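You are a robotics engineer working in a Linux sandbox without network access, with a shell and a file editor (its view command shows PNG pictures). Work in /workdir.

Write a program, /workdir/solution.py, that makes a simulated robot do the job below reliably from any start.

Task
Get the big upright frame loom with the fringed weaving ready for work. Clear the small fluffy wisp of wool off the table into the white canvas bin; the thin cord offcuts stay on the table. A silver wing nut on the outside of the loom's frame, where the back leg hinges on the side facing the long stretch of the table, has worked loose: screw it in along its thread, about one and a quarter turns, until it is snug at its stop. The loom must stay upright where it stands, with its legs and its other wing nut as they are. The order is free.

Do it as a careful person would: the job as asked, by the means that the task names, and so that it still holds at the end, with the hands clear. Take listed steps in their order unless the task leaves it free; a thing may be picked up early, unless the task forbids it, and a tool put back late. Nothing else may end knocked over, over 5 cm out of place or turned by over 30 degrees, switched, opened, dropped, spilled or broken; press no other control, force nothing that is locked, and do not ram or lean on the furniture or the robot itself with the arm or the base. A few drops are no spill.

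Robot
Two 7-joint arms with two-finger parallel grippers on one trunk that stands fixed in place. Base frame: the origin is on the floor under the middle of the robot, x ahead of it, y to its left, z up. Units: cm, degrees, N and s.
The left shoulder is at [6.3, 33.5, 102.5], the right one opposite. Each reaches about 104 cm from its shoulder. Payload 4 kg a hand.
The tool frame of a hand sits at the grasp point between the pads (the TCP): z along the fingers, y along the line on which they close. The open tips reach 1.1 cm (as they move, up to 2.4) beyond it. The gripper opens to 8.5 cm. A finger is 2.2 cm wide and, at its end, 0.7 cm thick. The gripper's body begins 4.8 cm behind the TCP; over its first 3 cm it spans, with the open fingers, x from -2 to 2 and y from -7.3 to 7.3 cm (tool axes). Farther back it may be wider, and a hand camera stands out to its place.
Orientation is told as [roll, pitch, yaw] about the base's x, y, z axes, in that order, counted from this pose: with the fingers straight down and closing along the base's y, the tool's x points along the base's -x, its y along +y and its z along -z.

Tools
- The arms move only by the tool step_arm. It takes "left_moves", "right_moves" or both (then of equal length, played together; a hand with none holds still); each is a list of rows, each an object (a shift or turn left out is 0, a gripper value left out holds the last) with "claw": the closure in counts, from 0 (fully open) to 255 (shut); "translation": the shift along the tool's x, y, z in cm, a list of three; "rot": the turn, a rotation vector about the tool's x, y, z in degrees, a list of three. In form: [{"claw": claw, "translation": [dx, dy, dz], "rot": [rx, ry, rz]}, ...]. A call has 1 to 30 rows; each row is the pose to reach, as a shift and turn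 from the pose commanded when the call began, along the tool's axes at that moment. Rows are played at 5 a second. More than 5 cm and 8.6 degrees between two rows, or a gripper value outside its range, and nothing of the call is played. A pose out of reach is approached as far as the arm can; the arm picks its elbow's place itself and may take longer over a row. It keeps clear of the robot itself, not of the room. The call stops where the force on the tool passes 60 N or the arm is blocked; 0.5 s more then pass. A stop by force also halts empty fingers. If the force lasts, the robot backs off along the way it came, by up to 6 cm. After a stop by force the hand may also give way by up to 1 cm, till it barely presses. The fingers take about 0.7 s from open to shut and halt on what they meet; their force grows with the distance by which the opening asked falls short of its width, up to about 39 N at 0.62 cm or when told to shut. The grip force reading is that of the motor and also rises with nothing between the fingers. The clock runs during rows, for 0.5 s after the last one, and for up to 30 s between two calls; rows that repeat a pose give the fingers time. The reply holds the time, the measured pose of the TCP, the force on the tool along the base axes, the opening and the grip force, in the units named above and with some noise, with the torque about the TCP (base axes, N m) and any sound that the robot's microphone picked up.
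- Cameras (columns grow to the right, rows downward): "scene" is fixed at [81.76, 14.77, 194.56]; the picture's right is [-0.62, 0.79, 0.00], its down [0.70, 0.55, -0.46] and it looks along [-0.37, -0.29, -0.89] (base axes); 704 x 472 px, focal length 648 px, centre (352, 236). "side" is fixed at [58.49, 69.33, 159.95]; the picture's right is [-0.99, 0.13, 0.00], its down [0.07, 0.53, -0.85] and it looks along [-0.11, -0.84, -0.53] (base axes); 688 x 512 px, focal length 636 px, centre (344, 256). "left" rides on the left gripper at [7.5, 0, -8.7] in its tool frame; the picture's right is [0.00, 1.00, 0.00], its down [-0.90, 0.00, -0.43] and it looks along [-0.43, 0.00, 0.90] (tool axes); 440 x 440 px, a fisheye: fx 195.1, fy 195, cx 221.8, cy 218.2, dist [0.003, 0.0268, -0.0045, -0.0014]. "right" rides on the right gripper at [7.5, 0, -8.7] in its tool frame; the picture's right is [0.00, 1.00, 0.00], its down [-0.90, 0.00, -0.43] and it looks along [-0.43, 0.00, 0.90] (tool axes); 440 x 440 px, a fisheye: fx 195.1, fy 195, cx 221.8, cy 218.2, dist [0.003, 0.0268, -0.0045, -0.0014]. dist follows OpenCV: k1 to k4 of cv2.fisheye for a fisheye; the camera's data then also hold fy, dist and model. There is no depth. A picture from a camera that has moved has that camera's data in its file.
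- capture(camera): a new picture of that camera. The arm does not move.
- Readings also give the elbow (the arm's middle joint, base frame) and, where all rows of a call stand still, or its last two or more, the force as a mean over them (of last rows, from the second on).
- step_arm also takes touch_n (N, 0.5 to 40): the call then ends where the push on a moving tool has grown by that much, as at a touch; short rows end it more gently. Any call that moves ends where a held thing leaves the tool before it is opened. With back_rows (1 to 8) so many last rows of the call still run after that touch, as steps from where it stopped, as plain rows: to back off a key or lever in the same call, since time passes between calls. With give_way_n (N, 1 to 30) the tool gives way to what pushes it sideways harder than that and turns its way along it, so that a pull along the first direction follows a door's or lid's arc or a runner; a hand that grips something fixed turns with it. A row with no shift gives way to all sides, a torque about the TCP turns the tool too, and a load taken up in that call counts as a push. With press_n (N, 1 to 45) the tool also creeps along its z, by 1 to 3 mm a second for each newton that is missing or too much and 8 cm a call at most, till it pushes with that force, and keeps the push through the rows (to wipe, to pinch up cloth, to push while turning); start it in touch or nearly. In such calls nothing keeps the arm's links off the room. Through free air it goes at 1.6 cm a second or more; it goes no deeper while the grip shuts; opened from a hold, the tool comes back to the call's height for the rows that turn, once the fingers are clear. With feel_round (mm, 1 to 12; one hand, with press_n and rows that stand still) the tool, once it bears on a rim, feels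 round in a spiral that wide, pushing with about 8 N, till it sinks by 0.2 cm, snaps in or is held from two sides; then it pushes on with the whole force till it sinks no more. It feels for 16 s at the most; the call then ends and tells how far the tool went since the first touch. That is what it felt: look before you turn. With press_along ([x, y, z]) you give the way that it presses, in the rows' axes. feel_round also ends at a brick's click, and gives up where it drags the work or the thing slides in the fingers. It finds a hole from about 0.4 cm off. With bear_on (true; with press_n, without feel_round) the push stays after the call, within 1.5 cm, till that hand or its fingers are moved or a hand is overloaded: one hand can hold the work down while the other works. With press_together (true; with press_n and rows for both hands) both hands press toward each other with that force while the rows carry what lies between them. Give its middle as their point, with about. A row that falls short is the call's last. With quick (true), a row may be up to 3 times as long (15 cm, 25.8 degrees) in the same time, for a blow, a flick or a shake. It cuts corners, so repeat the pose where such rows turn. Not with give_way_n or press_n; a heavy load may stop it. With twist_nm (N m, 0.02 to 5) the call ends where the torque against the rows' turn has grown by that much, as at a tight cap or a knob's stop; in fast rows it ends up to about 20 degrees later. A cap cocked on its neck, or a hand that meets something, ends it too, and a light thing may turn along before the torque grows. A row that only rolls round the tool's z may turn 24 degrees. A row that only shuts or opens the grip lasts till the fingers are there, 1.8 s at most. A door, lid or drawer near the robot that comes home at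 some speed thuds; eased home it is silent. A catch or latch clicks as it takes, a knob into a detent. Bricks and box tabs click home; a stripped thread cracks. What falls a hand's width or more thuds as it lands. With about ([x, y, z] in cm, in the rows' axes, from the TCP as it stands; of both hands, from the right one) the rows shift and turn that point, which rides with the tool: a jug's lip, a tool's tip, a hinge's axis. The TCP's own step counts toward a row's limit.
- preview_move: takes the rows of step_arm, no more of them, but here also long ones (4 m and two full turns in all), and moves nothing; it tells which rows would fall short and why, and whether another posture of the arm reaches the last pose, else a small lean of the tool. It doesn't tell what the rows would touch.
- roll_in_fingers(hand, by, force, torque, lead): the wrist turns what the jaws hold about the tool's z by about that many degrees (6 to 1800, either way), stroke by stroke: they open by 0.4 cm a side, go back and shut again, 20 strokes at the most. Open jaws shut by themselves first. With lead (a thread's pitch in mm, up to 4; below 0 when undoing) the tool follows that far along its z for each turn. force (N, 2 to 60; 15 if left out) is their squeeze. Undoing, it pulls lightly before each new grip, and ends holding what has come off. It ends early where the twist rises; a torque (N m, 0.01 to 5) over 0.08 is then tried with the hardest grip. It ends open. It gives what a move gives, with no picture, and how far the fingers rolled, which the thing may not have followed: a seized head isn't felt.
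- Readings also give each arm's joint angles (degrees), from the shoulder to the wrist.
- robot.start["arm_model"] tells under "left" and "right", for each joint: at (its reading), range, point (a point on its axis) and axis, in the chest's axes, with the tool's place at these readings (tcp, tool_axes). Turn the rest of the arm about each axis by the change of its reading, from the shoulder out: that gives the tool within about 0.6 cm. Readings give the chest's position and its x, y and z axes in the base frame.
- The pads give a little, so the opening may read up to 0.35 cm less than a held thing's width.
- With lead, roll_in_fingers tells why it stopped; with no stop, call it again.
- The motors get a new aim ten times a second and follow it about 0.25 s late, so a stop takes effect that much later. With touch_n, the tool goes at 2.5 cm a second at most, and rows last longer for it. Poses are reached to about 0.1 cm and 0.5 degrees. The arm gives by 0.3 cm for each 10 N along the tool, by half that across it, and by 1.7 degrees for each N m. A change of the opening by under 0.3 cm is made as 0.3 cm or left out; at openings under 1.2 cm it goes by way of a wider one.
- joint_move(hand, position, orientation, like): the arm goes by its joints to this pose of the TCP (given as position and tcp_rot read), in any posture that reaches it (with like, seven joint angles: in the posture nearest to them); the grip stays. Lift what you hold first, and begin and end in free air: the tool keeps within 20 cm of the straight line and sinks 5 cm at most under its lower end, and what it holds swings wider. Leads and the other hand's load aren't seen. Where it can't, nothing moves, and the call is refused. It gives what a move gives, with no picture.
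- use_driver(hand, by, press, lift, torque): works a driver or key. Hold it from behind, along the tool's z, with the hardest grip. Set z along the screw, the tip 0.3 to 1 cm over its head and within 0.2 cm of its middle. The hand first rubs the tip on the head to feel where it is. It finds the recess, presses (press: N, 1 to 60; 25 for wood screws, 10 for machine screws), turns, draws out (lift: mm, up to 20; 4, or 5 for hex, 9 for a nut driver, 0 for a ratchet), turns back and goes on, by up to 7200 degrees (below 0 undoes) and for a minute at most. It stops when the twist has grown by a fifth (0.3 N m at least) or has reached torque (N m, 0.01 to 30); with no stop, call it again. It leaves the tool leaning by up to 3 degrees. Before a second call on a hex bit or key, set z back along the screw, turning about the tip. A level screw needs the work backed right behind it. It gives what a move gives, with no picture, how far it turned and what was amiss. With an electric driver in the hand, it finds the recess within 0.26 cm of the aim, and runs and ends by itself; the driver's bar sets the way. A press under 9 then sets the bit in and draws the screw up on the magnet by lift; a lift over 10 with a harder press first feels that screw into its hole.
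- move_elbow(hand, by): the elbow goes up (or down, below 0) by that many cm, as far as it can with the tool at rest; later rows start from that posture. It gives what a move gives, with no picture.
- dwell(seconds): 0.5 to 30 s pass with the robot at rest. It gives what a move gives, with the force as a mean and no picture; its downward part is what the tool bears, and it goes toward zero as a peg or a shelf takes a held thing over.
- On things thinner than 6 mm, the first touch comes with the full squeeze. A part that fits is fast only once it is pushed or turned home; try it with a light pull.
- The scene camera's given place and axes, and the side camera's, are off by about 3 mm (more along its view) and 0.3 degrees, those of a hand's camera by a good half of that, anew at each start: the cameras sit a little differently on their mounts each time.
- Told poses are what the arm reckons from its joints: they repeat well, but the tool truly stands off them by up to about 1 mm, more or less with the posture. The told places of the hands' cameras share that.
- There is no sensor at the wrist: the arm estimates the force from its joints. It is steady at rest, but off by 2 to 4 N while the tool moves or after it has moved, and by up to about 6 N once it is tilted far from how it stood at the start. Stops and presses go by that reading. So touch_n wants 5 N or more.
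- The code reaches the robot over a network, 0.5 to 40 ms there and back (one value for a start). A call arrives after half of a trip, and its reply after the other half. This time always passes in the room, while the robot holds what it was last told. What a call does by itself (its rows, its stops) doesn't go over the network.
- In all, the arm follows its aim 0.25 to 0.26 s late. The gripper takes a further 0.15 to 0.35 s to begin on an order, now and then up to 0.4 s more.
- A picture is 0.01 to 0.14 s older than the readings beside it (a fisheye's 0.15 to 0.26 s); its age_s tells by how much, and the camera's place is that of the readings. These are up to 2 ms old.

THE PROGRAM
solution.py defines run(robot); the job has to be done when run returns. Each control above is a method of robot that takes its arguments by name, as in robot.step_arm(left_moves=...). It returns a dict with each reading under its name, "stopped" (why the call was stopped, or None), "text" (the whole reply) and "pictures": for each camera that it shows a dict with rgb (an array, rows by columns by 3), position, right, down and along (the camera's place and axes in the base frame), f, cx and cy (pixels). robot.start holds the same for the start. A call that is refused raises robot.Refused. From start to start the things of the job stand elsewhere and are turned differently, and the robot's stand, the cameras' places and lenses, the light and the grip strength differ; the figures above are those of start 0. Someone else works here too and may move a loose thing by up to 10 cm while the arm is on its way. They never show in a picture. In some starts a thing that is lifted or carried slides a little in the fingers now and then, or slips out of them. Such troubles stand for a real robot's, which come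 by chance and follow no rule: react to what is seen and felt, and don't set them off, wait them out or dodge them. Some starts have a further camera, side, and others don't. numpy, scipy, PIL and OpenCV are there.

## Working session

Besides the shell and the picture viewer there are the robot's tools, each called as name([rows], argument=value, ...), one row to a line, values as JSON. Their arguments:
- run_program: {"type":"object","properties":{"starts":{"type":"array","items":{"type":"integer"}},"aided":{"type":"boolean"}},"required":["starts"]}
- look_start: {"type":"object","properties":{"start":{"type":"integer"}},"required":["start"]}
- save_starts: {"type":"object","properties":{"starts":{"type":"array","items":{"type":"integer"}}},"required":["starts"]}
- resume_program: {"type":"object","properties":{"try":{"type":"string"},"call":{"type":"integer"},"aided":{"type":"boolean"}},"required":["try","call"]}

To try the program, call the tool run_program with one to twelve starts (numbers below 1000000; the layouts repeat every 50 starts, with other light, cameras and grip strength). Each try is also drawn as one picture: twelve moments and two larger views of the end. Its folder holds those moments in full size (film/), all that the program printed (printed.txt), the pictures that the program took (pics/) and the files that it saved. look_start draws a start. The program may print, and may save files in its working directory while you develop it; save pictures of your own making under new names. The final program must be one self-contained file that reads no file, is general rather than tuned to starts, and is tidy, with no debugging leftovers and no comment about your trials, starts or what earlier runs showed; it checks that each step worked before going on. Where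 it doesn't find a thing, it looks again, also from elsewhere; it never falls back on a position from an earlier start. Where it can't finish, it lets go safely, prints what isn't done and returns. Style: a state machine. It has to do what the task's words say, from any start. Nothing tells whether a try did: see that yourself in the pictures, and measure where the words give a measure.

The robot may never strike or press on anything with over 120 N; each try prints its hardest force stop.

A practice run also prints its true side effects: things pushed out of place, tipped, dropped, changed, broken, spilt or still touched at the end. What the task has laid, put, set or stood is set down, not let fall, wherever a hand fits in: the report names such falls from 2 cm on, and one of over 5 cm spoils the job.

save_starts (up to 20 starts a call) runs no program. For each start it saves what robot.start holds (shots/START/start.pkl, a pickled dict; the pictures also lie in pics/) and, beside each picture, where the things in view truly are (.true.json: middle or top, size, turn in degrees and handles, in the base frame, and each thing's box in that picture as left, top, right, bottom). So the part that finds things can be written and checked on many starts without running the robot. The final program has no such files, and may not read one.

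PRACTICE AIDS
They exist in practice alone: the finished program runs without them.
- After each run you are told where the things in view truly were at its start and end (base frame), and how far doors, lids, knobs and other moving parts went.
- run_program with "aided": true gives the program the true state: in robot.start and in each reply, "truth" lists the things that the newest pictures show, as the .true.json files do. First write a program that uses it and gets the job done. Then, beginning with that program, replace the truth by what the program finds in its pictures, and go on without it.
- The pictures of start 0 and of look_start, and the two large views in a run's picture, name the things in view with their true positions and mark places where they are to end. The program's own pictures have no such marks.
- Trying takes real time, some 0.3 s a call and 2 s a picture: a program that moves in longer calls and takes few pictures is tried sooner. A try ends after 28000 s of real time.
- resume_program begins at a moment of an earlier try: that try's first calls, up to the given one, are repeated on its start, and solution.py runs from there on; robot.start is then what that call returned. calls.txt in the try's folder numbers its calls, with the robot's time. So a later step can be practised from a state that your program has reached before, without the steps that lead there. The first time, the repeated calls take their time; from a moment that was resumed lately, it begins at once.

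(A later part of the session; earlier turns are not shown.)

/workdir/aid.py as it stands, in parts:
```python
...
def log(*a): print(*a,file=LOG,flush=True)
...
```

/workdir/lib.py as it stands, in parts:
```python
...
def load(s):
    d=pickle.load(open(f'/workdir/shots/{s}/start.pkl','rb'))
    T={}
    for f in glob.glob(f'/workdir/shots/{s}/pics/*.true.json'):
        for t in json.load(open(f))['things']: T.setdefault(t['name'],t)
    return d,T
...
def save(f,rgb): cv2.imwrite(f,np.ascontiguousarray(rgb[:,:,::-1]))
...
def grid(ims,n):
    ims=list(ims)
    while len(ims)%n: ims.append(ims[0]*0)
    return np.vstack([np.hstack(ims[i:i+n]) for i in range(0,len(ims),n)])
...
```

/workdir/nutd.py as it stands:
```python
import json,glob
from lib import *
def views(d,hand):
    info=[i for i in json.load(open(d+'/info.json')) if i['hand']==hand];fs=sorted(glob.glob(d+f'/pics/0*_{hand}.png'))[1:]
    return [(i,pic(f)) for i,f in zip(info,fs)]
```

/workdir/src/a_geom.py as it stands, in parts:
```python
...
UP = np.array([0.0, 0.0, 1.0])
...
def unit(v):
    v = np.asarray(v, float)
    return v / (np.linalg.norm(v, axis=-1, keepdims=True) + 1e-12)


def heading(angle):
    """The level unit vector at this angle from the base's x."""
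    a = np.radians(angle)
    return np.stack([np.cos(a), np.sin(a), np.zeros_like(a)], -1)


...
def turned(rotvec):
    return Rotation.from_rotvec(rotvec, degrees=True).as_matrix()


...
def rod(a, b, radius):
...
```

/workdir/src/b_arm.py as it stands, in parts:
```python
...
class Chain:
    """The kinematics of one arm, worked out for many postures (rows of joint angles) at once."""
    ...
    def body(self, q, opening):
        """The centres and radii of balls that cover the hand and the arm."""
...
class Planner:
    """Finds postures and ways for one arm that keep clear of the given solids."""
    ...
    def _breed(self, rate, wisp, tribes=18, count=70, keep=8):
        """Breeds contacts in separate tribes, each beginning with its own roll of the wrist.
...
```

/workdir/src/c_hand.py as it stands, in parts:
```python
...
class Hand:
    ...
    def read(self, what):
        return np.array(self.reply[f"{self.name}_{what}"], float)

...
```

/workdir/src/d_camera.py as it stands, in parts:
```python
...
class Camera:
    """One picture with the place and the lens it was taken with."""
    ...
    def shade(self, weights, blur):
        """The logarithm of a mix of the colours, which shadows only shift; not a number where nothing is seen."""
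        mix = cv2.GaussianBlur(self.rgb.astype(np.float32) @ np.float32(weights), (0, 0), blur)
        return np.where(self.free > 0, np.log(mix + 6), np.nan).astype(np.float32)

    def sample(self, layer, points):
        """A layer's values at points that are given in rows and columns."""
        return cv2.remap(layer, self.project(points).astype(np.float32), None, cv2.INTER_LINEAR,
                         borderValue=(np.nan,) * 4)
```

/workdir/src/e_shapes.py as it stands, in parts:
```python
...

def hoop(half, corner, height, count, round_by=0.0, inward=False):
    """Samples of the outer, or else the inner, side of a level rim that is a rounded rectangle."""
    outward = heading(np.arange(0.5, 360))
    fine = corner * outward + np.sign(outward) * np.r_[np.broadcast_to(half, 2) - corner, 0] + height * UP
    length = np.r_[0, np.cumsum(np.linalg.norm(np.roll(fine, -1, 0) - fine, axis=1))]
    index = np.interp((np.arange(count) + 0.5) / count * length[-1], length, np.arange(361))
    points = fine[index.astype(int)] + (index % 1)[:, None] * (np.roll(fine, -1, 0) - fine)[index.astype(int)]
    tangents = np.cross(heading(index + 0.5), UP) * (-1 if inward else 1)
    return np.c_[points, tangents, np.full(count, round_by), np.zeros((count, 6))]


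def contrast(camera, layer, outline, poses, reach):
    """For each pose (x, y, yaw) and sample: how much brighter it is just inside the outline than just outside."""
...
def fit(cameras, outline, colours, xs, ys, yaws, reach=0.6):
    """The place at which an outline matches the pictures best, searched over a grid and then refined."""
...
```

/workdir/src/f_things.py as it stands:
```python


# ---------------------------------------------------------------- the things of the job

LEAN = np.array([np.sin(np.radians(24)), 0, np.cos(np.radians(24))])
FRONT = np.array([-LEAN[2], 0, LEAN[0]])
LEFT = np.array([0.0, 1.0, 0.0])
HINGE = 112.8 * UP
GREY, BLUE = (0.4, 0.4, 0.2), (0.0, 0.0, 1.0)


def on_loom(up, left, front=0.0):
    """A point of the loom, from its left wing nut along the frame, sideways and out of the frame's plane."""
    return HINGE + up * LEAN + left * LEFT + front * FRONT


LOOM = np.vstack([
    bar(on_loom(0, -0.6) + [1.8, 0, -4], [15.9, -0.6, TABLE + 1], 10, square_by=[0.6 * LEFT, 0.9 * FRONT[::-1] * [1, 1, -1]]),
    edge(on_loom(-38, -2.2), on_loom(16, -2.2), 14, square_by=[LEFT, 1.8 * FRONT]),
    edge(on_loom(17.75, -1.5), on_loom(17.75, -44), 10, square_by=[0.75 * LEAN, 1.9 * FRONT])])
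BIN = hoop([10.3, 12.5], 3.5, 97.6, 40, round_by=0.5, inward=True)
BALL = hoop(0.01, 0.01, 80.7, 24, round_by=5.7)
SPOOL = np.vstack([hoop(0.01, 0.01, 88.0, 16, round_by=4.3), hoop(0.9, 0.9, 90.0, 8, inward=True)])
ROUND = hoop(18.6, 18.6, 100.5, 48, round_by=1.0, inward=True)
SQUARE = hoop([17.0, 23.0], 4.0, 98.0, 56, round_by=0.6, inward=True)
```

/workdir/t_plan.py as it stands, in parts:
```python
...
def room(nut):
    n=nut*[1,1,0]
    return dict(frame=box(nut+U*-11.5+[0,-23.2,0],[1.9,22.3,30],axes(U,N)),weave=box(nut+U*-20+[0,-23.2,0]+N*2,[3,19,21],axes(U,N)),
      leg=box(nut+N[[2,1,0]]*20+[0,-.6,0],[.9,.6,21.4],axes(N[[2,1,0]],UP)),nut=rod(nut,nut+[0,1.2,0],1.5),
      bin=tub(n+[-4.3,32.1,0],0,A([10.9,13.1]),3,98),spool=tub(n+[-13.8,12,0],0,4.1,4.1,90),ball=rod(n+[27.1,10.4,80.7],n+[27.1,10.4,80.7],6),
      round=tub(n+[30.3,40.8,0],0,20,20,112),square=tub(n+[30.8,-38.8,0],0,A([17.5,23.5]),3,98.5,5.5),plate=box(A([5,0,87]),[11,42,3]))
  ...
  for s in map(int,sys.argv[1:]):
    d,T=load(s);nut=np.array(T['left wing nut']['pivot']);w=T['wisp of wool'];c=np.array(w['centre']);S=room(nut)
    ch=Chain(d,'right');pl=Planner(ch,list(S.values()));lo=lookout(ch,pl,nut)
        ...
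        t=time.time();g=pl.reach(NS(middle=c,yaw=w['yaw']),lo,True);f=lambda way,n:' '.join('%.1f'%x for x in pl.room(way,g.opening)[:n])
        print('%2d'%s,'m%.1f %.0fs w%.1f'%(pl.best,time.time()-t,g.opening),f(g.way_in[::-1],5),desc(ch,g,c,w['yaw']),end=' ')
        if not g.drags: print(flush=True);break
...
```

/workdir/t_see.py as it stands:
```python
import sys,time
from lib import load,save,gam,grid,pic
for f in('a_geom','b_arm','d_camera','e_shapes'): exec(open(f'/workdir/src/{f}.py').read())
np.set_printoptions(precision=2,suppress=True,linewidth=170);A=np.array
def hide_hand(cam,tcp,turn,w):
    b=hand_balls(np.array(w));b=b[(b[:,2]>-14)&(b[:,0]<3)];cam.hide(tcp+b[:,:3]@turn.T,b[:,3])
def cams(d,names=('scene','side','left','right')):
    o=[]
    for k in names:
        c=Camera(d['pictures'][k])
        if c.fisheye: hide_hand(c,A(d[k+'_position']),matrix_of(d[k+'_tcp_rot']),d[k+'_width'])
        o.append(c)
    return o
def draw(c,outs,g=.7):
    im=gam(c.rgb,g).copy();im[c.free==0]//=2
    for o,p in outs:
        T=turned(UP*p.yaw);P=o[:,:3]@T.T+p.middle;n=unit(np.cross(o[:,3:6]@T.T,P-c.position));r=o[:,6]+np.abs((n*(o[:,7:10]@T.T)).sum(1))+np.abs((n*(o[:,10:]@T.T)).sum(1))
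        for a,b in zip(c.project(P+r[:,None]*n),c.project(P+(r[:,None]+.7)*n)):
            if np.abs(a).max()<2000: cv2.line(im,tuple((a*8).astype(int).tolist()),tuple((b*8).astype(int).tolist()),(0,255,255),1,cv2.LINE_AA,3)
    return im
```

View /tmp/a.png

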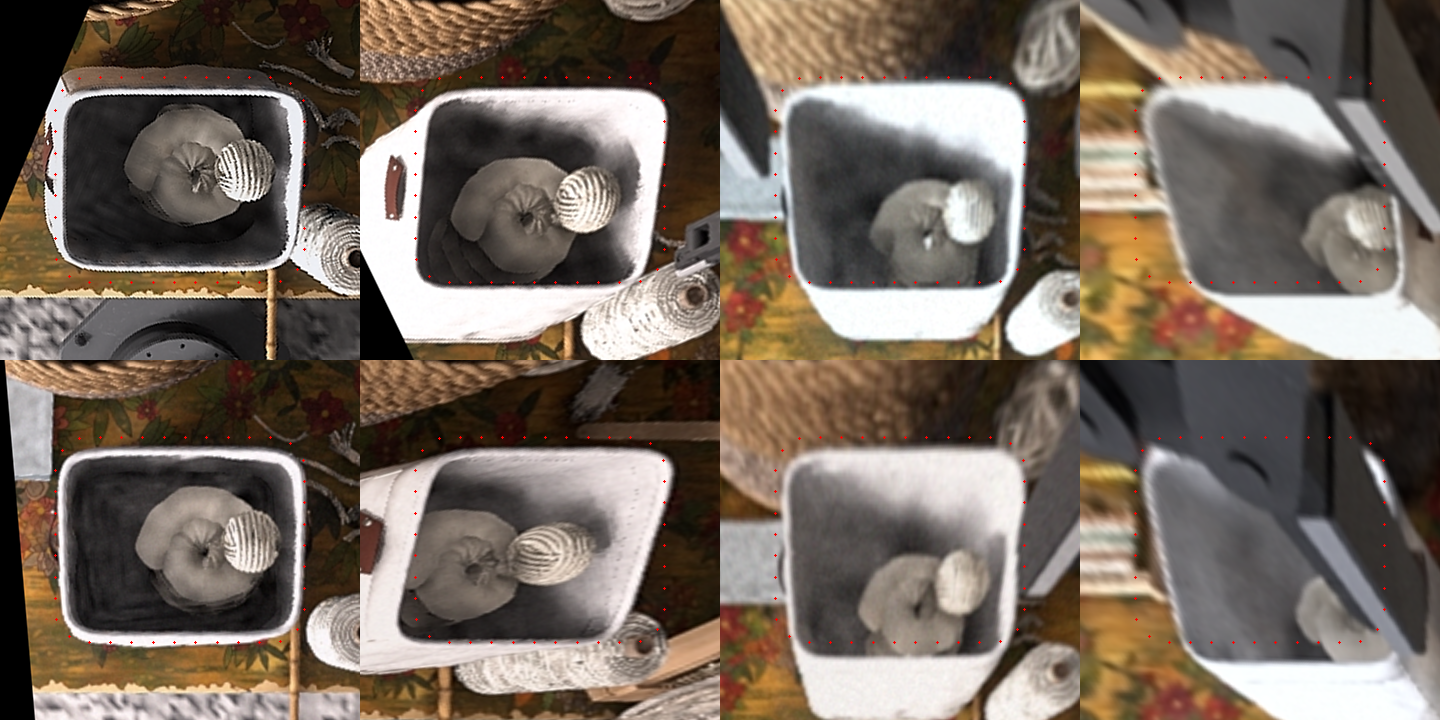

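```bash
cd /workdir; cat > /tmp/q.py <<'E'
import sys;sys.path.insert(0,'/workdir')
from t_see import *
exec(open('src/f_things.py').read())
D=[]
for s in range(0,40,2):
    d,T=load(s);n=A(T['left wing nut']['pivot'])*[1,1,0];D+=[(n,c) for c in cams(d)]
def tune(name,make,p0,col,reach=.5):
    Ls=[c.shade(col,.8) for n,c in D]
    def f(p): return -np.nanmean([contrast(c,L,make(p[2:]),A([[n[0]+p[0],n[1]+p[1],0]]),reach) for (n,c),L in zip(D,Ls)])
    p0=A(p0,float);r=optimize.minimize(f,p0,method='Nelder-Mead',options=dict(initial_simplex=np.vstack([p0,p0+.6*np.eye(len(p0))]),xatol=.03,fatol=1e-4,maxfev=500));print(name,r.x,-f(p0),-r.fun,flush=True)
def sl(o,a,b=0): o=o.copy();o[:,2]+=o[:,0]*a/10+o[:,1]*b/10;return o
tune('bin in',lambda p:sl(hoop(p[:2],p[2],p[3],40,round_by=.5,inward=True),p[4],p[5]),[-4.8,32.1,9,11.7,3,96,-2,0],BLUE)
tune('bin both',lambda p:sl(np.vstack([hoop(p[:2],p[2],p[3],40,round_by=p[6],inward=True),hoop(p[:2],p[2],p[3],40,round_by=p[6])]),p[4],p[5]),[-4.8,32.1,9,11.7,3,96,-2,0,.5],BLUE)
tune('round',lambda p:sl(hoop(p[:2],min(p[:2]),p[2],48,round_by=p[3],inward=True),p[4],p[5]),[29.5,41.2,18.3,19.4,99.3,1.7,0,0],GREY,.8)
tune('round both',lambda p:sl(np.vstack([hoop(p[:2],min(p[:2]),p[2],48,round_by=p[3],inward=i) for i in(0,1)]),p[4],p[5]),[29.5,41.2,18.3,19.4,99.3,1.7,0,0],GREY,.8)
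tune('square both',lambda p:sl(np.vstack([hoop(p[:2],p[2],p[3],56,round_by=p[4],inward=i) for i in(0,1)]),p[5],p[6]),[30,-39.5,16.5,23.5,5,97,.8,0,0],GREY,.8)
E
time python3 /tmp/q.py
```

```text
bin in [-5.08 31.94  9.07 11.74  3.29 95.18  2.04  0.46] 0.18479897 0.6417272686958313
bin both [-4.37 31.89  8.61 11.96  3.37 95.34 -1.12 -0.28  0.81] 0.12800835 0.2609395980834961
round [29.05 40.98 18.21 19.08 99.62  1.89  0.53 -0.28] 0.59070426 0.6284602880477905
round both [ 28.94  41.06  16.67  18.42 100.62   0.92   1.23  -0.62] 0.38376206 0.5453183650970459
square both [ 29.81 -38.35  16.7   22.53   4.56  98.07   0.97   0.81  -0.45] 0.19567604 0.4175620377063751
real	0m32.510s
user	0m32.454s
sys	0m0.248s
```

```bash
cd /workdir; python3 - <<'E'
s=open('src/e_shapes.py').read()
s=s.replace('def hoop(half, corner, height, count, round_by=0.0, inward=False):\n    """Samples of the outer, or else the inner, side of a level rim that is a rounded rectangle."""',
 'def hoop(half, corner, height, count, round_by=0.0, inward=False, slope=0.0):\n    """Samples of the outer, or else the inner, side of a rim that is a rounded rectangle and rises along x."""')
s=s.replace("""    length = np.r_[0, np.cumsum""","""    fine[:, 2] += slope * fine[:, 0]
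    length = np.r_[0, np.cumsum""")
open('src/e_shapes.py','w').write(s)
s=open('src/f_things.py').read()
s=s[:s.index('BIN = ')]+'''BIN = hoop([9.1, 11.7], 3.3, 95.2, 32, round_by=0.5, inward=True, slope=0.2)
BALL = hoop(0.01, 0.01, 80.9, 20, round_by=6.0)
SPOOL = np.vstack([hoop(0.01, 0.01, 87.3, 16, round_by=4.35), hoop(0.85, 0.85, 90.0, 6, inward=True)])
ROUND = hoop([18.2, 19.1], 18.2, 99.6, 36, round_by=1.9, inward=True, slope=0.05)
SQUARE = hoop([16.5, 23.5], 6.0, 97.0, 44, round_by=0.55, inward=True)
'''
open('src/f_things.py','w').write(s)
E
cat > /tmp/q.py <<'E'
import sys;sys.path.insert(0,'/workdir')
from t_see import *
exec(open('src/f_things.py').read())
R=np.arange
for s in range(int(sys.argv[1]),40,2):
    d,T=load(s);n=A(T['left wing nut']['pivot'])*[1,1,0];C=cams(d,('scene','left','right'));o='%2d'%s
    for name,O,col,ref,g in(('loom',LOOM,GREY,[0,0],(R(35,85,1.),R(-50,10,1.),R(-18,19,4.),.7)),('bin',BIN,BLUE,[-5.1,31.9],(R(35,105,1.5),R(-40,60,1.5),R(-40,41,20.),.8)),('ball',BALL,BLUE,[27.1,10.4],(R(35,105,1.),R(-40,60,1.),R(1),.8)),
         ('spool',SPOOL,BLUE,[-13.8,12],(R(30,105,1.),R(-40,60,1.),R(1),.6)),('round',ROUND,GREY,[29,41],(R(45,105,1.5),R(-80,60,1.5),R(1),1.)),('sq',SQUARE,GREY,[30,-39.5],(R(45,105,1.5),R(-80,60,1.5),R(-10,11,10),.9))):
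        t=time.time();p=fit(C,O,col,*g);e=p.middle[:2]-n[:2]-ref
        o+=' %s %.1f %.1f'%(name,*e)+(' y%.1f'%p.yaw if len(g[2])>1 else '')+' m%.2f'%p.match+(' %.1fs'%(time.time()-t) if s<2 else '')+' |'
    print(o,flush=True)
E
export OMP_NUM_THREADS=1; (python3 /tmp/q.py 0 > /tmp/o0 & python3 /tmp/q.py 1 > /tmp/o1; wait); sort -n /tmp/o0 /tmp/o1
```

```text
 0 loom 0.0 -0.4 y-0.8 m0.76 1.0s | bin 0.2 -0.2 y0.7 m0.70 0.4s | ball -0.0 -0.9 m0.95 0.1s | spool 0.1 -0.6 m0.68 0.1s | round -24.2 -26.3 m0.26 0.1s | sq -21.8 59.6 y3.8 m0.31 0.4s |
 1 loom -0.5 0.2 y0.7 m0.70 1.0s | bin 0.0 0.4 y0.6 m0.81 0.4s | ball 0.0 -0.1 m0.96 0.1s | spool -0.2 -0.0 m0.79 0.1s | round -23.3 -29.7 m0.26 0.1s | sq -28.2 59.0 y4.2 m0.26 0.4s |
 2 loom -0.1 -0.1 y-0.1 m0.62 | bin -0.0 -0.3 y0.1 m0.71 | ball -0.2 -0.3 m0.90 | spool -0.2 -0.3 m0.77 | round -21.7 -31.3 m0.27 | sq -24.9 60.6 y9.0 m0.23 |
 3 loom -0.8 -0.1 y-0.1 m0.72 | bin -0.3 0.5 y-0.0 m0.80 | ball -0.7 -0.3 m0.70 | spool -0.8 -0.2 m0.71 | round -22.4 -31.1 m0.29 | sq -37.1 61.3 y-4.7 m0.24 |
 4 loom 0.1 -0.3 y1.6 m0.71 | bin 0.2 -0.2 y0.4 m0.64 | ball 0.1 -0.6 m0.90 | spool 0.2 -0.4 m0.74 | round -22.3 -30.6 m0.33 | sq -21.2 59.2 y-9.8 m0.27 |
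 5 loom -0.1 0.1 y1.4 m0.77 | bin 0.0 0.3 y0.8 m0.73 | ball 0.1 0.0 m0.80 | spool -0.1 0.0 m0.74 | round -20.7 -31.5 m0.25 | sq 0.5 0.5 y-2.1 m0.48 |
 6 loom -0.3 0.0 y1.5 m0.75 | bin -0.2 0.3 y1.0 m0.75 | ball -0.3 0.3 m0.76 | spool -0.2 0.1 m0.76 | round -22.6 -30.3 m0.25 | sq -25.5 59.1 y17.3 m0.26 |
 7 loom -0.1 -0.1 y1.8 m0.70 | bin -0.0 0.3 y0.7 m0.72 | ball -0.1 -0.3 m0.88 | spool -0.2 -0.2 m0.77 | round -22.2 -30.6 m0.24 | sq -31.7 57.4 y-8.5 m0.18 |
 8 loom -0.3 0.1 y1.0 m0.79 | bin 0.2 0.5 y-0.1 m0.72 | ball 0.1 -0.3 m0.96 | spool 0.0 -0.1 m0.75 | round -22.0 -30.5 m0.28 | sq -28.5 59.5 y5.1 m0.27 |
 9 loom 0.4 0.0 y0.9 m0.56 | bin 0.2 0.4 y0.3 m0.77 | ball 0.3 0.2 m0.86 | spool 0.1 0.0 m0.78 | round -0.1 0.6 m0.73 | sq -37.5 61.1 y-4.7 m0.25 |
10 loom -0.4 -0.1 y0.8 m0.73 | bin -0.3 0.2 y0.3 m0.84 | ball -0.2 0.2 m0.94 | spool -0.2 -0.0 m0.80 | round 0.1 0.0 m0.76 | sq -37.5 63.4 y-1.1 m0.20 |
11 loom -0.7 0.3 y-0.7 m0.76 | bin 0.1 0.3 y0.2 m0.68 | ball -0.0 0.0 m0.97 | spool -0.1 0.1 m0.74 | round -20.6 -30.8 m0.40 | sq -31.2 57.1 y-9.3 m0.24 |
12 loom -0.2 -0.0 y-0.6 m0.66 | bin 0.1 0.4 y0.1 m0.78 | ball 0.0 0.1 m0.82 | spool -0.1 0.1 m0.78 | round -21.6 -31.0 m0.31 | sq -26.3 62.2 y4.2 m0.28 |
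13 loom 0.2 -0.1 y0.9 m0.82 | bin 0.2 0.2 y0.3 m0.77 | ball 0.3 -0.0 m0.96 | spool -0.1 -0.0 m0.77 | round -0.0 0.4 m0.79 | sq -35.6 61.2 y-4.4 m0.23 |
14 loom -0.2 -0.1 y-1.3 m0.74 | bin 0.3 0.3 y0.0 m0.77 | ball 0.5 -0.2 m0.87 | spool 0.1 -0.2 m0.76 | round -23.8 -28.7 m0.29 | sq -24.2 62.2 y7.5 m0.25 |
15 loom 0.3 -0.1 y0.6 m0.59 | bin -0.2 0.0 y0.5 m0.75 | ball -0.2 -0.1 m0.94 | spool -0.4 -0.1 m0.78 | round -0.2 0.5 m0.81 | sq -7.0 57.0 y5.4 m0.36 |
16 loom -0.7 0.1 y-0.0 m0.67 | bin -0.1 0.0 y0.2 m0.75 | ball -0.1 -0.3 m0.96 | spool -0.2 -0.1 m0.77 | round -21.0 -31.0 m0.24 | sq -24.4 60.8 y9.0 m0.22 |
17 loom -0.1 -0.2 y0.3 m0.75 | bin -0.0 0.2 y1.8 m0.78 | ball 0.1 -0.2 m0.79 | spool -0.0 -0.2 m0.76 | round -26.4 -27.0 m0.29 | sq -29.2 59.0 y3.9 m0.27 |
18 loom -0.3 -0.1 y-1.0 m0.71 | bin -0.1 0.2 y1.1 m0.86 | ball -0.1 -0.1 m0.97 | spool -0.3 -0.1 m0.76 | round -22.0 -29.5 m0.33 | sq -24.8 62.0 y9.4 m0.32 |
19 loom -0.5 -0.0 y-0.2 m0.73 | bin 0.1 -0.1 y0.1 m0.75 | ball -0.0 -0.2 m0.91 | spool -0.1 -0.2 m0.74 | round -30.4 -25.0 m0.32 | sq -29.0 58.2 y5.0 m0.29 |
20 loom -0.4 0.1 y2.3 m0.63 | bin -0.4 0.2 y1.3 m0.73 | ball -0.7 0.1 m0.85 | spool -0.4 -0.1 m0.75 | round -30.2 -14.9 m0.25 | sq -26.1 61.9 y5.0 m0.27 |
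21 loom -0.5 -0.1 y-0.5 m0.77 | bin -0.0 0.2 y-0.4 m0.69 | ball -0.1 -0.1 m0.95 | spool -0.3 -0.1 m0.79 | round -0.2 -0.2 m0.71 | sq -22.9 59.7 y11.9 m0.23 |
22 loom 0.2 -0.1 y1.1 m0.66 | bin -0.2 -0.2 y0.3 m0.74 | ball -0.5 -0.4 m0.90 | spool -0.4 -0.3 m0.78 | round -0.0 0.1 m0.74 | sq -31.1 56.6 y-10.4 m0.26 |
23 loom -0.1 0.1 y1.3 m0.83 | bin 0.1 0.2 y0.4 m0.73 | ball 0.2 0.1 m0.81 | spool 0.1 -0.0 m0.82 | round 0.3 0.6 m0.69 | sq -26.4 59.9 y0.3 m0.27 |
24 loom -0.6 0.0 y0.7 m0.78 | bin -0.5 0.0 y-0.1 m0.65 | ball -0.7 -0.2 m0.84 | spool -0.5 -0.2 m0.56 | round -0.1 -72.9 m0.27 | sq -0.5 0.0 y-0.3 m0.47 |
25 loom -0.4 0.1 y1.6 m0.68 | bin -0.3 0.3 y1.1 m0.78 | ball -0.5 -0.1 m0.86 | spool -0.3 0.1 m0.73 | round 0.1 -0.1 m0.70 | sq -25.0 60.9 y9.4 m0.22 |
26 loom -1.1 -0.1 y-0.6 m0.64 | bin -0.5 0.1 y1.9 m0.74 | ball -0.6 -0.4 m0.89 | spool -0.6 -0.3 m0.71 | round -23.8 -30.0 m0.28 | sq -25.8 60.6 y15.6 m0.30 |
27 loom -0.6 -0.0 y0.8 m0.68 | bin -0.6 0.2 y-0.1 m0.78 | ball -0.4 -0.4 m0.97 | spool -0.2 -0.1 m0.59 | round -0.4 0.5 m0.64 | sq -27.5 63.2 y-0.6 m0.26 |
28 loom -0.8 0.2 y0.1 m0.70 | bin 0.0 0.3 y0.2 m0.72 | ball -0.2 -0.0 m0.98 | spool -0.1 0.1 m0.75 | round -21.3 -30.4 m0.26 | sq -24.0 62.5 y11.5 m0.27 |
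29 loom -0.6 0.1 y0.1 m0.75 | bin -0.1 0.6 y1.2 m0.86 | ball -0.3 0.2 m0.91 | spool -0.3 0.2 m0.78 | round -23.3 -29.6 m0.25 | sq -29.0 59.0 y3.3 m0.25 |
30 loom -0.6 0.0 y-0.0 m0.70 | bin -0.1 0.3 y0.9 m0.85 | ball -0.3 -0.2 m0.90 | spool -0.2 -0.0 m0.76 | round -25.4 -27.6 m0.22 | sq -28.3 60.0 y6.0 m0.26 |
31 loom -0.3 0.0 y0.9 m0.56 | bin -0.7 0.1 y0.4 m0.75 | ball -1.0 -0.4 m0.70 | spool -0.2 0.1 m0.58 | round -30.7 -24.0 m0.29 | sq -1.5 -1.0 y-2.3 m0.55 |
32 loom -0.5 0.0 y1.2 m0.78 | bin -0.3 -0.0 y0.1 m0.76 | ball -0.6 -0.4 m0.88 | spool -0.5 -0.2 m0.75 | round -30.4 -17.4 m0.23 | sq -28.9 62.5 y9.9 m0.30 |
33 loom 0.3 -0.2 y1.6 m0.71 | bin 0.1 0.3 y0.5 m0.80 | ball 0.2 -0.1 m0.82 | spool -0.1 0.1 m0.78 | round -22.1 -30.2 m0.34 | sq -30.5 57.0 y-2.2 m0.24 |
34 loom -1.0 -0.2 y-0.4 m0.76 | bin -0.1 -0.1 y-0.0 m0.70 | ball -0.3 -0.6 m0.77 | spool -0.4 -0.3 m0.76 | round -26.1 -27.2 m0.25 | sq -22.0 59.2 y-5.9 m0.34 |
35 loom 0.2 0.0 y0.9 m0.78 | bin -0.0 0.1 y0.6 m0.78 | ball 0.2 0.0 m0.88 | spool 0.0 -0.0 m0.76 | round -24.0 -28.9 m0.22 | sq -25.5 62.4 y5.5 m0.22 |
36 loom 0.1 -0.3 y-0.4 m0.85 | bin 0.6 0.1 y0.0 m0.78 | ball 0.8 -0.1 m0.87 | spool 0.0 -0.1 m0.78 | round 0.7 -0.3 m0.74 | sq -23.5 61.0 y7.4 m0.26 |
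37 loom -0.6 0.0 y1.1 m0.66 | bin -0.5 0.2 y-0.5 m0.74 | ball -0.6 0.3 m0.96 | spool -0.1 -0.0 m0.63 | round -0.4 0.5 m0.79 | sq -13.2 51.2 y-14.9 m0.29 |
38 loom -0.2 -0.2 y1.6 m0.68 | bin -0.1 0.2 y0.3 m0.62 | ball -0.1 -0.1 m0.96 | spool -0.1 -0.2 m0.77 | round -0.2 0.7 m0.79 | sq -36.4 61.3 y-4.9 m0.26 |
39 loom 0.1 -0.1 y0.7 m0.67 | bin -0.0 0.2 y0.7 m0.64 | ball -0.3 -0.3 m0.75 | spool -0.0 0.1 m0.66 | round -28.2 -26.4 m0.32 | sq -25.2 61.9 y8.3 m0.26 |
```

```bash
cd /workdir; export OMP_NUM_THREADS=1; sed -i "s/print('%2d'%s,'m%.1f/print('%2d'%s,(c-nut)[:2],nut[:2],'m%.1f/" t_plan.py; (python3 t_plan.py $(seq 0 2 39) > /tmp/o0 & python3 t_plan.py $(seq 1 2 39) > /tmp/o1; wait); sort -s -n -k1,1 /tmp/o0 /tmp/o1 | sed 's/  */ /g'
```

```text
 0 [26. -6.] [ 56. -24.] m1.0 3s w7.2 3.2 3.7 3.8 4.0 4.5 sl4 sk41 t28 sh-0.3 
 1 [20. -8.] [ 51. -19.] m0.8 3s w7.4 2.6 2.4 2.3 2.2 2.8 sl1 sk46 t21 sh0.0 
 2 [21. -4.] [ 56. -19.] m0.7 3s w6.4 1.3 1.5 1.5 1.8 2.8 sl4 sk29 t18 sh0.2 
 3 [17. 5.] [ 56. -19.] m1.0 3s w5.3 1.4 1.7 1.4 2.4 3.8 sl1 sk6 t3 sh-0.4 
 4 [27. -3.] [ 61. -14.] m0.0 3s w7.0 1.3 2.1 2.6 3.0 3.6 sl9 sk32 t38 sh-1.0 
 5 [38. 10.] [ 56. -19.] m-6.5 7s w8.4 -0.9 -0.0 0.7 1.8 2.5 sl9 sk48 t38 sh3.0 DRAG -0.9 -0.5 0.4 0.9 1.4 1.6 2.3 2.9 [ 5. -6. 0.]
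 5 [41. 6.] [ 56. -19.] m-2.8 6s w7.9 1.1 1.4 2.1 3.0 3.9 sl11 sk63 t47 sh4.1 DRAG 1.1 1.2 1.7 1.6 1.6 2.4 2.9 3.4 [-2. -8. 0.]
 5 [40. -0.] [ 56. -19.] m-1.3 3s w8.4 0.8 1.2 1.6 2.6 3.2 sl5 sk69 t45 sh-0.0 
 6 [13. 11.] [ 61. -19.] m1.4 3s w6.2 3.2 3.7 3.9 4.2 4.5 sl2 sk29 t9 sh-0.1 
 7 [23. -2.] [ 56. -19.] m0.8 3s w6.4 1.5 1.6 1.3 1.8 2.5 sl2 sk23 t18 sh-0.7 
 8 [21. -4.] [ 61. -19.] m0.8 3s w6.3 1.4 1.6 1.7 1.7 2.3 sl1 sk28 t25 sh0.1 
 9 [26. -4.] [ 56. -19.] m0.9 3s w6.2 1.9 2.3 2.3 2.4 3.0 sl3 sk29 t24 sh0.1 
10 [25. -6.] [ 56. -14.] m0.6 3s w6.8 1.5 1.9 2.4 2.6 3.3 sl3 sk34 t33 sh0.1 
11 [16. -6.] [ 56. -24.] m0.6 3s w6.3 1.2 1.3 1.1 1.3 1.8 sl3 sk3 t18 sh0.9 
12 [17. -6.] [ 56. -14.] m-2.3 6s w7.6 1.4 1.5 1.2 1.5 1.9 sl9 sk87 t24 sh-4.4 DRAG 1.4 1.6 1.6 1.1 1.2 1.3 1.4 2.2 [-4. -7. -0.]
12 [ 14. -11.] [ 56. -14.] m-1.1 3s w8.4 0.6 0.8 0.9 0.9 1.7 sl13 sk49 t32 sh-0.9 
13 [15. 10.] [ 51. -14.] m1.4 3s w5.9 3.2 3.8 4.0 4.3 4.8 sl1 sk21 t13 sh-0.1 
14 [24. -4.] [ 56. -19.] m1.1 3s w6.1 2.6 2.8 2.9 3.0 3.6 sl3 sk23 t24 sh0.2 
15 [19. -8.] [ 51. -19.] m0.5 3s w7.7 1.6 1.7 1.5 1.7 2.1 sl1 sk49 t18 sh0.2 
16 [27. -6.] [ 56. -19.] m0.8 3s w7.9 3.2 3.6 4.1 4.4 4.3 sl2 sk50 t34 sh0.3 
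17 [21. -2.] [ 61. -24.] m0.7 3s w5.5 1.1 1.4 1.2 1.7 2.1 sl3 sk6 t19 sh-0.7 
18 [20. -5.] [ 56. -19.] m0.9 3s w6.0 1.7 2.0 2.0 2.0 2.2 sl3 sk16 t20 sh-0.6 
19 the arm finds no way to the wisp
20 [14. 6.] [ 61. -14.] m1.1 3s w6.1 2.4 2.7 3.0 3.0 2.9 sl3 sk26 t20 sh-0.0 
21 [39. 8.] [ 56. -24.] m-3.9 6s w8.4 0.3 1.0 1.8 2.4 3.3 sl8 sk33 t39 sh-0.9 DRAG 0.3 0.5 1.2 1.4 1.3 2.3 3.0 3.6 [ 2. -7. 0.]
21 [40. 2.] [ 56. -24.] m-0.4 3s w7.3 0.6 1.1 1.6 2.2 3.0 sl4 sk42 t39 sh0.1 
22 [29. -2.] [ 56. -14.] m-1.1 3s w8.4 1.2 1.5 1.6 2.2 3.2 sl8 sk73 t29 sh0.0 
23 [39. 8.] [ 61. -19.] m-7.4 6s w8.1 -1.7 -1.1 -0.2 0.9 1.9 sl8 sk29 t53 sh0.9 DRAG -1.7 -1.4 -0.8 -0.0 0.5 0.6 1.0 1.9 [ 2. -8. 0.]
23 [40. 2.] [ 61. -19.] m-3.5 6s w8.4 0.3 0.5 0.5 1.1 1.9 sl59 sk49 t59 sh-0.1 DRAG 0.3 0.6 1.0 1.6 1.8 2.2 2.6 3.3 [-5. -6. 0.]
23 [36. -2.] [ 61. -19.] m-1.6 6s w8.4 1.3 1.6 2.3 3.2 3.8 sl9 sk58 t48 sh4.5 DRAG 1.3 1.3 1.7 2.7 2.6 3.4 3.8 4.0 [-7. -4. -0.]
24 [27. -7.] [ 56. -19.] m1.3 3s w5.9 3.3 3.7 4.2 4.5 4.6 sl1 sk21 t35 sh-0.0 
25 [25. -5.] [ 56. -19.] m-0.3 3s w8.4 2.7 2.9 3.2 3.4 3.6 sl3 sk77 t26 sh-0.0 
26 [15. -9.] [ 56. -19.] m0.2 3s w7.6 0.9 1.2 1.3 1.8 2.0 sl4 sk28 t26 sh-1.1 
27 [ 18. -10.] [ 51. -14.] m0.1 3s w8.1 1.3 1.3 1.4 1.6 2.0 sl6 sk51 t27 sh0.4 
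28 [22. -4.] [ 56. -14.] m0.1 3s w7.7 1.0 1.2 1.4 1.9 2.4 sl4 sk49 t22 sh0.1 
29 [14. 14.] [ 56. -19.] m1.5 3s w5.3 3.2 3.9 4.3 4.6 5.2 sl2 sk6 t16 sh0.0 
30 [26. -1.] [ 56. -14.] m-0.8 3s w8.2 1.2 1.2 1.5 2.1 3.4 sl10 sk60 t24 sh0.2 
31 [19. -6.] [ 61. -24.] m0.3 3s w7.7 1.2 1.6 1.6 1.9 3.0 sl2 sk37 t26 sh-1.3 
32 [20. -4.] [ 61. -14.] m-2.0 6s w6.0 1.2 0.9 0.5 0.9 2.0 sl9 sk72 t27 sh-2.8 DRAG 1.2 1.2 1.5 1.2 1.1 1.7 1.9 2.8 [-1. -8. -0.]
32 [19. -9.] [ 61. -14.] m-0.9 3s w8.3 0.5 0.8 1.1 1.6 1.8 sl10 sk44 t32 sh-0.8 
33 [ 22. -10.] [ 61. -19.] m-0.3 3s w8.4 1.1 1.3 1.9 2.3 3.0 sl9 sk49 t36 sh0.8 
34 [21. -5.] [ 61. -24.] m0.7 3s w6.9 1.6 1.9 1.9 1.8 2.2 sl0 sk36 t23 sh-0.2 
35 [16. 7.] [ 56. -14.] m1.2 3s w5.5 3.0 3.3 3.6 3.8 3.9 sl1 sk14 t22 sh0.9 
36 [32. -2.] [ 51. -24.] m1.1 3s w5.6 2.4 2.6 2.4 2.7 3.4 sl3 sk12 t18 sh0.2 
37 [29. -4.] [ 51. -14.] m1.0 3s w5.7 2.2 2.6 2.7 2.9 3.5 sl4 sk16 t26 sh-0.2 
38 [22. -8.] [ 51. -19.] m1.4 3s w5.8 3.2 3.3 3.5 3.4 3.6 sl1 sk19 t23 sh-0.0 
39 [16. 13.] [ 61. -14.] m1.2 3s w5.5 2.9 3.2 3.3 3.5 3.6 sl5 sk11 t15 sh-0.1 
```

```bash
cd /workdir; export OMP_NUM_THREADS=1; cat > /tmp/q.py <<'E'
import sys;sys.path.insert(0,'/workdir')
from t_plan import *
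for s in map(int,sys.argv[1:]):
    d,T=load(s);nut=np.array(T['left wing nut']['pivot']);w=T['wisp of wool'];c=np.array(w['centre']);ch=Chain(d,'right');o='%d:'%s
    for a in(None,60,90,115,140):
        S=room(nut);b=nut*[1,1,0]+[27.1,10.4,80.7]+(0 if a is None else 3.8*heading(a));S['ball']=rod(b,b,6)
        pl=Planner(ch,list(S.values()));g=pl._breed(pl._rate_grips,NS(middle=c,yaw=w['yaw']));g=g[np.argmax(g[:,0])]
        cen,rad=ch.body(g[None,4:],g[1]);gp={k:(f(cen[0])-rad) for k,f in S.items()}
        o+=' [%s m%.1f w%.1f sh%.1f '%(a,g[0],g[1],g[2])+' '.join('%s %.1f#%d'%(k,v.min(),v.argmin()) for k,v in gp.items() if v.min()<1.3)+']'
    print(o.replace(' [','\n   ['),flush=True)
E
(python3 /tmp/q.py 5 21 > /tmp/o0 & python3 /tmp/q.py 23 > /tmp/o1; wait); cat /tmp/o0 /tmp/o1
```

```text
5:
   [None m-6.5 w8.2 sh-1.2 frame -2.2#46 weave -0.0#44 leg -2.2#49 ball -2.2#20]
   [60 m-6.4 w8.4 sh-0.9 frame -1.3#46 weave 0.9#45 leg -1.8#49 ball -1.8#6]
   [90 m-4.2 w7.9 sh-0.3 frame -0.7#46 leg -1.1#49 ball -1.1#20]
   [115 m-2.8 w8.3 sh-0.4 frame 0.3#47 leg -0.5#49 ball -0.5#6]
   [140 m-1.9 w8.4 sh-0.7 frame 0.3#46 leg -0.0#49 ball -0.0#6]
21:
   [None m-3.9 w6.9 sh1.2 frame -0.6#45 leg -1.1#49 ball -1.1#6]
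   [60 m-2.9 w7.7 sh0.1 frame 0.8#45 leg -0.4#49 ball -0.4#20]
   [90 m-1.0 w8.2 sh-0.4 leg 0.4#49 ball 0.4#6]
   [115 m-0.1 w7.0 sh0.1 leg 0.7#49 ball 0.7#18]
   [140 m0.3 w6.7 sh0.3 leg 1.0#49 ball 1.0#6]
23:
   [None m-7.4 w8.3 sh0.2 frame -2.8#47 weave 0.4#46 leg -2.9#51 ball -2.9#0]
   [60 m-6.2 w8.3 sh0.8 frame -1.5#47 leg -1.5#50 ball -1.5#20]
   [90 m-4.1 w8.3 sh0.1 frame -0.9#47 leg -0.9#51 ball -0.9#18]
   [115 m-2.7 w8.3 sh-0.4 frame -0.4#47 leg -0.4#51 ball -0.4#6]
   [140 m-2.7 w8.1 sh0.9 frame -0.5#47 leg -0.6#51 ball -0.6#1]
```

```bash
cd /workdir; cat >> src/d_camera.py <<'E'

    def flatten(self, middle, across, along, half, pixel):
        """The picture of a plane through middle, and the point that each of its pixels shows."""
        steps = pixel * np.arange(-round(half / pixel), round(half / pixel) + 1)
        points = middle + steps[None, :, None] * across + steps[:, None, None] * along
        return self.sample(np.where(self.free[..., None] > 0, self.rgb, np.nan).astype(np.float32), points), points
E
cat > src/g_nut.py <<'E'


def coolness(rgb):
    """High on grey and silver things, low on wood and on the tablecloth, in light and shade alike."""
    return np.log((rgb[..., 2] + 12) / (rgb[..., 0] + 12))


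def spot_washer(camera, guess, axis, within):
    """Where the line of sight to the wing nut's washer meets the plane through the guess, or None."""
    pixel, across = 0.025, np.cross(axis, UP)
    rgb, points = camera.flatten(guess, across, UP, within + 1, pixel)
    cool = np.nan_to_num(coolness(rgb))
    aslant = unit(camera.position - guess)
    merit, total = 0, 0
    for angle in np.radians(np.arange(0, 360, 10)):
        outward = np.cos(angle) * across + np.sin(angle) * UP
        if outward @ aslant > -0.12:
            inside, outside = (cv2.warpAffine(cool, np.array([[1, 0, -np.cos(angle) * r], [0, 1, -np.sin(angle) * r]]),
                                              cool.shape) for r in (0.64 / pixel, 0.82 / pixel))
            merit, total = merit + np.tanh((inside - outside) / 0.25), total + 1
    merit = np.where(np.linalg.norm(points - guess, axis=-1) < within, merit / total, -1)
    return points.reshape(-1, 3)[merit.argmax()], merit.max()


def wing_angle(cameras, foot, axis):
    """The wings' direction, as a turn about the nut's axis from the upright, seen from straight ahead."""
    angles = np.arange(0, 180, 2.0)
    outward = turned(angles[:, None] * axis) @ UP
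    radii = np.r_[np.linspace(0.8, 1.25, 6), -np.linspace(0.8, 1.25, 6)]
    merit = 0
    for camera, middle in zip(cameras, foot):
        wings = middle + radii[:, None] * outward[:, None] + 1.2 * unit(camera.position - middle)
        on, left, right = (camera.sample(np.log(camera.rgb.astype(np.float32) + 12),
                                         wings + side * np.cross(axis, outward)[:, None]) for side in (0, 0.24, -0.24))
        ridge = np.sqrt(np.maximum((on - left) * (on - right), 0))
        merit = merit + np.nanmean(np.tanh(ridge / 0.2), (1, 2)) / len(cameras)
    return angles[merit.argmax()], merit
E
cat > /tmp/q.py <<'E'
import sys;sys.path.insert(0,'/workdir')
from t_see import *
from nutd import views
import glob
for f in('f_things','g_nut'): exec(open(f'src/{f}.py').read())
for d in sorted(glob.glob('runs/018_*')):
    V=views(d,'left');print(d)
    for grp in (V[1:5],V[5:9]):
        rows=[];rhs=[];cs=[];ps=[];o=''
        for i,c in grp:
            cam=Camera(c);piv=A(i['nut']['pivot']);p,m=spot_washer(cam,piv+[.3,.1,-.5],LEFT,2);o+=' %s m%.2f'%((p-piv)[[0,2]],m)
            r=unit(p-cam.position);Pm=np.eye(3)-np.outer(r,r);T=A(i['turn']);rows.append(Pm@np.c_[np.eye(3),-T[:,:2]]);rhs.append(Pm@cam.position);cs.append(cam);ps.append(p)
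        x,res=np.linalg.lstsq(np.vstack(rows),np.hstack(rhs),rcond=None)[:2]
        a,m=wing_angle(cs[1::2],ps[1::2],LEFT)
        print(o,'=>',x[:3]-piv,x[3:],np.sqrt(res),'wing',a,(-24-(450-i['nut']['now'])-(0))%180,'%.2f %.2f'%(m.max(),np.median(m)))
E
python3 /tmp/q.py
```

```text
runs/018_start1
 [-0.08  0.2 ] m0.54 [-0.1  0.2] m0.46 [-0.33 -0.15] m0.74 [-0.43 -0.1 ] m0.60 => [-0.23  0.05  0.04] [-0.15  0.14] [0.08] wing 158.0 156.0 0.57 0.10
 [0.12 0.33] m0.49 [0.   0.28] m0.46 [-0.35 -0.03] m0.64 [-0.33 -0.05] m0.55 => [-0.13  0.08  0.13] [-0.16  0.2 ] [0.1] wing 98.0 94.10000000000002 0.62 0.08
runs/018_start24
 [ 0.2 -0.1] m0.52 [0.12 0.  ] m0.46 [-0.25  0.17] m0.75 [-0.33  0.12] m0.47 => [-0.06  0.26  0.05] [0.04 0.22] [0.08] wing 156.0 156.0 0.41 0.11
 [ 0.27 -0.08] m0.53 [0.2  0.03] m0.51 [-0.23  0.2 ] m0.65 [-0.23  0.12] m0.59 => [-0.01  0.28  0.08] [0.03 0.23] [0.05] wing 18.0 28.5 0.36 0.11
runs/018_start55
 [-0.15 -0.03] m0.51 [-0.2  -0.03] m0.64 [-0.1  0.2] m0.78 [-0.18  0.17] m0.68 => [-0.16  0.13  0.08] [ 0.1  -0.02] [0.06] wing 148.0 156.0 0.48 0.11
 [-0.15  0.03] m0.63 [-0.23  0.1 ] m0.64 [-0.1   0.28] m0.79 [-0.1   0.25] m0.68 => [-0.15  0.2   0.17] [ 0.06 -0.04] [0.06] wing 2.0 17.100000000000023 0.37 0.12
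```

```bash
cd /workdir; cat > /tmp/q.py <<'E'
import sys;sys.path.insert(0,'/workdir')
from t_see import *
from nutd import views
import glob
for f in('f_things','g_nut'): exec(open(f'src/{f}.py').read())
ims=[];ims2=[]
for d in sorted(glob.glob('runs/018_*')):
    V=views(d,'left')
    for i,c in V[1:9]:
        cam=Camera(c);piv=A(i['nut']['pivot']);p,m=spot_washer(cam,piv+[.3,.1,-.5],LEFT,2)
        rgb,P=cam.flatten(p,-np.cross(LEFT,UP),-UP,1.8,.016);rgb=np.nan_to_num(rgb);im=rgb.astype(np.uint8).copy();k=coolness(rgb);k=np.clip((k+.7)/.8*255,0,255).astype(np.uint8);k=cv2.merge([k]*3)
        h=len(im)//2
        for x in(im,k):
            for a in range(0,360,20): cv2.circle(x,(int(h+.73/.016*np.cos(np.radians(a))+.5),int(h+.73/.016*np.sin(np.radians(a))+.5)),1,(0,255,0),-1)
        ims.append(im);ims2.append(k)
save('/tmp/a.png',np.vstack([grid(ims[8:],8),grid(ims2[8:],8)]))
E
python3 /tmp/q.py
```

```text
(no output)
```

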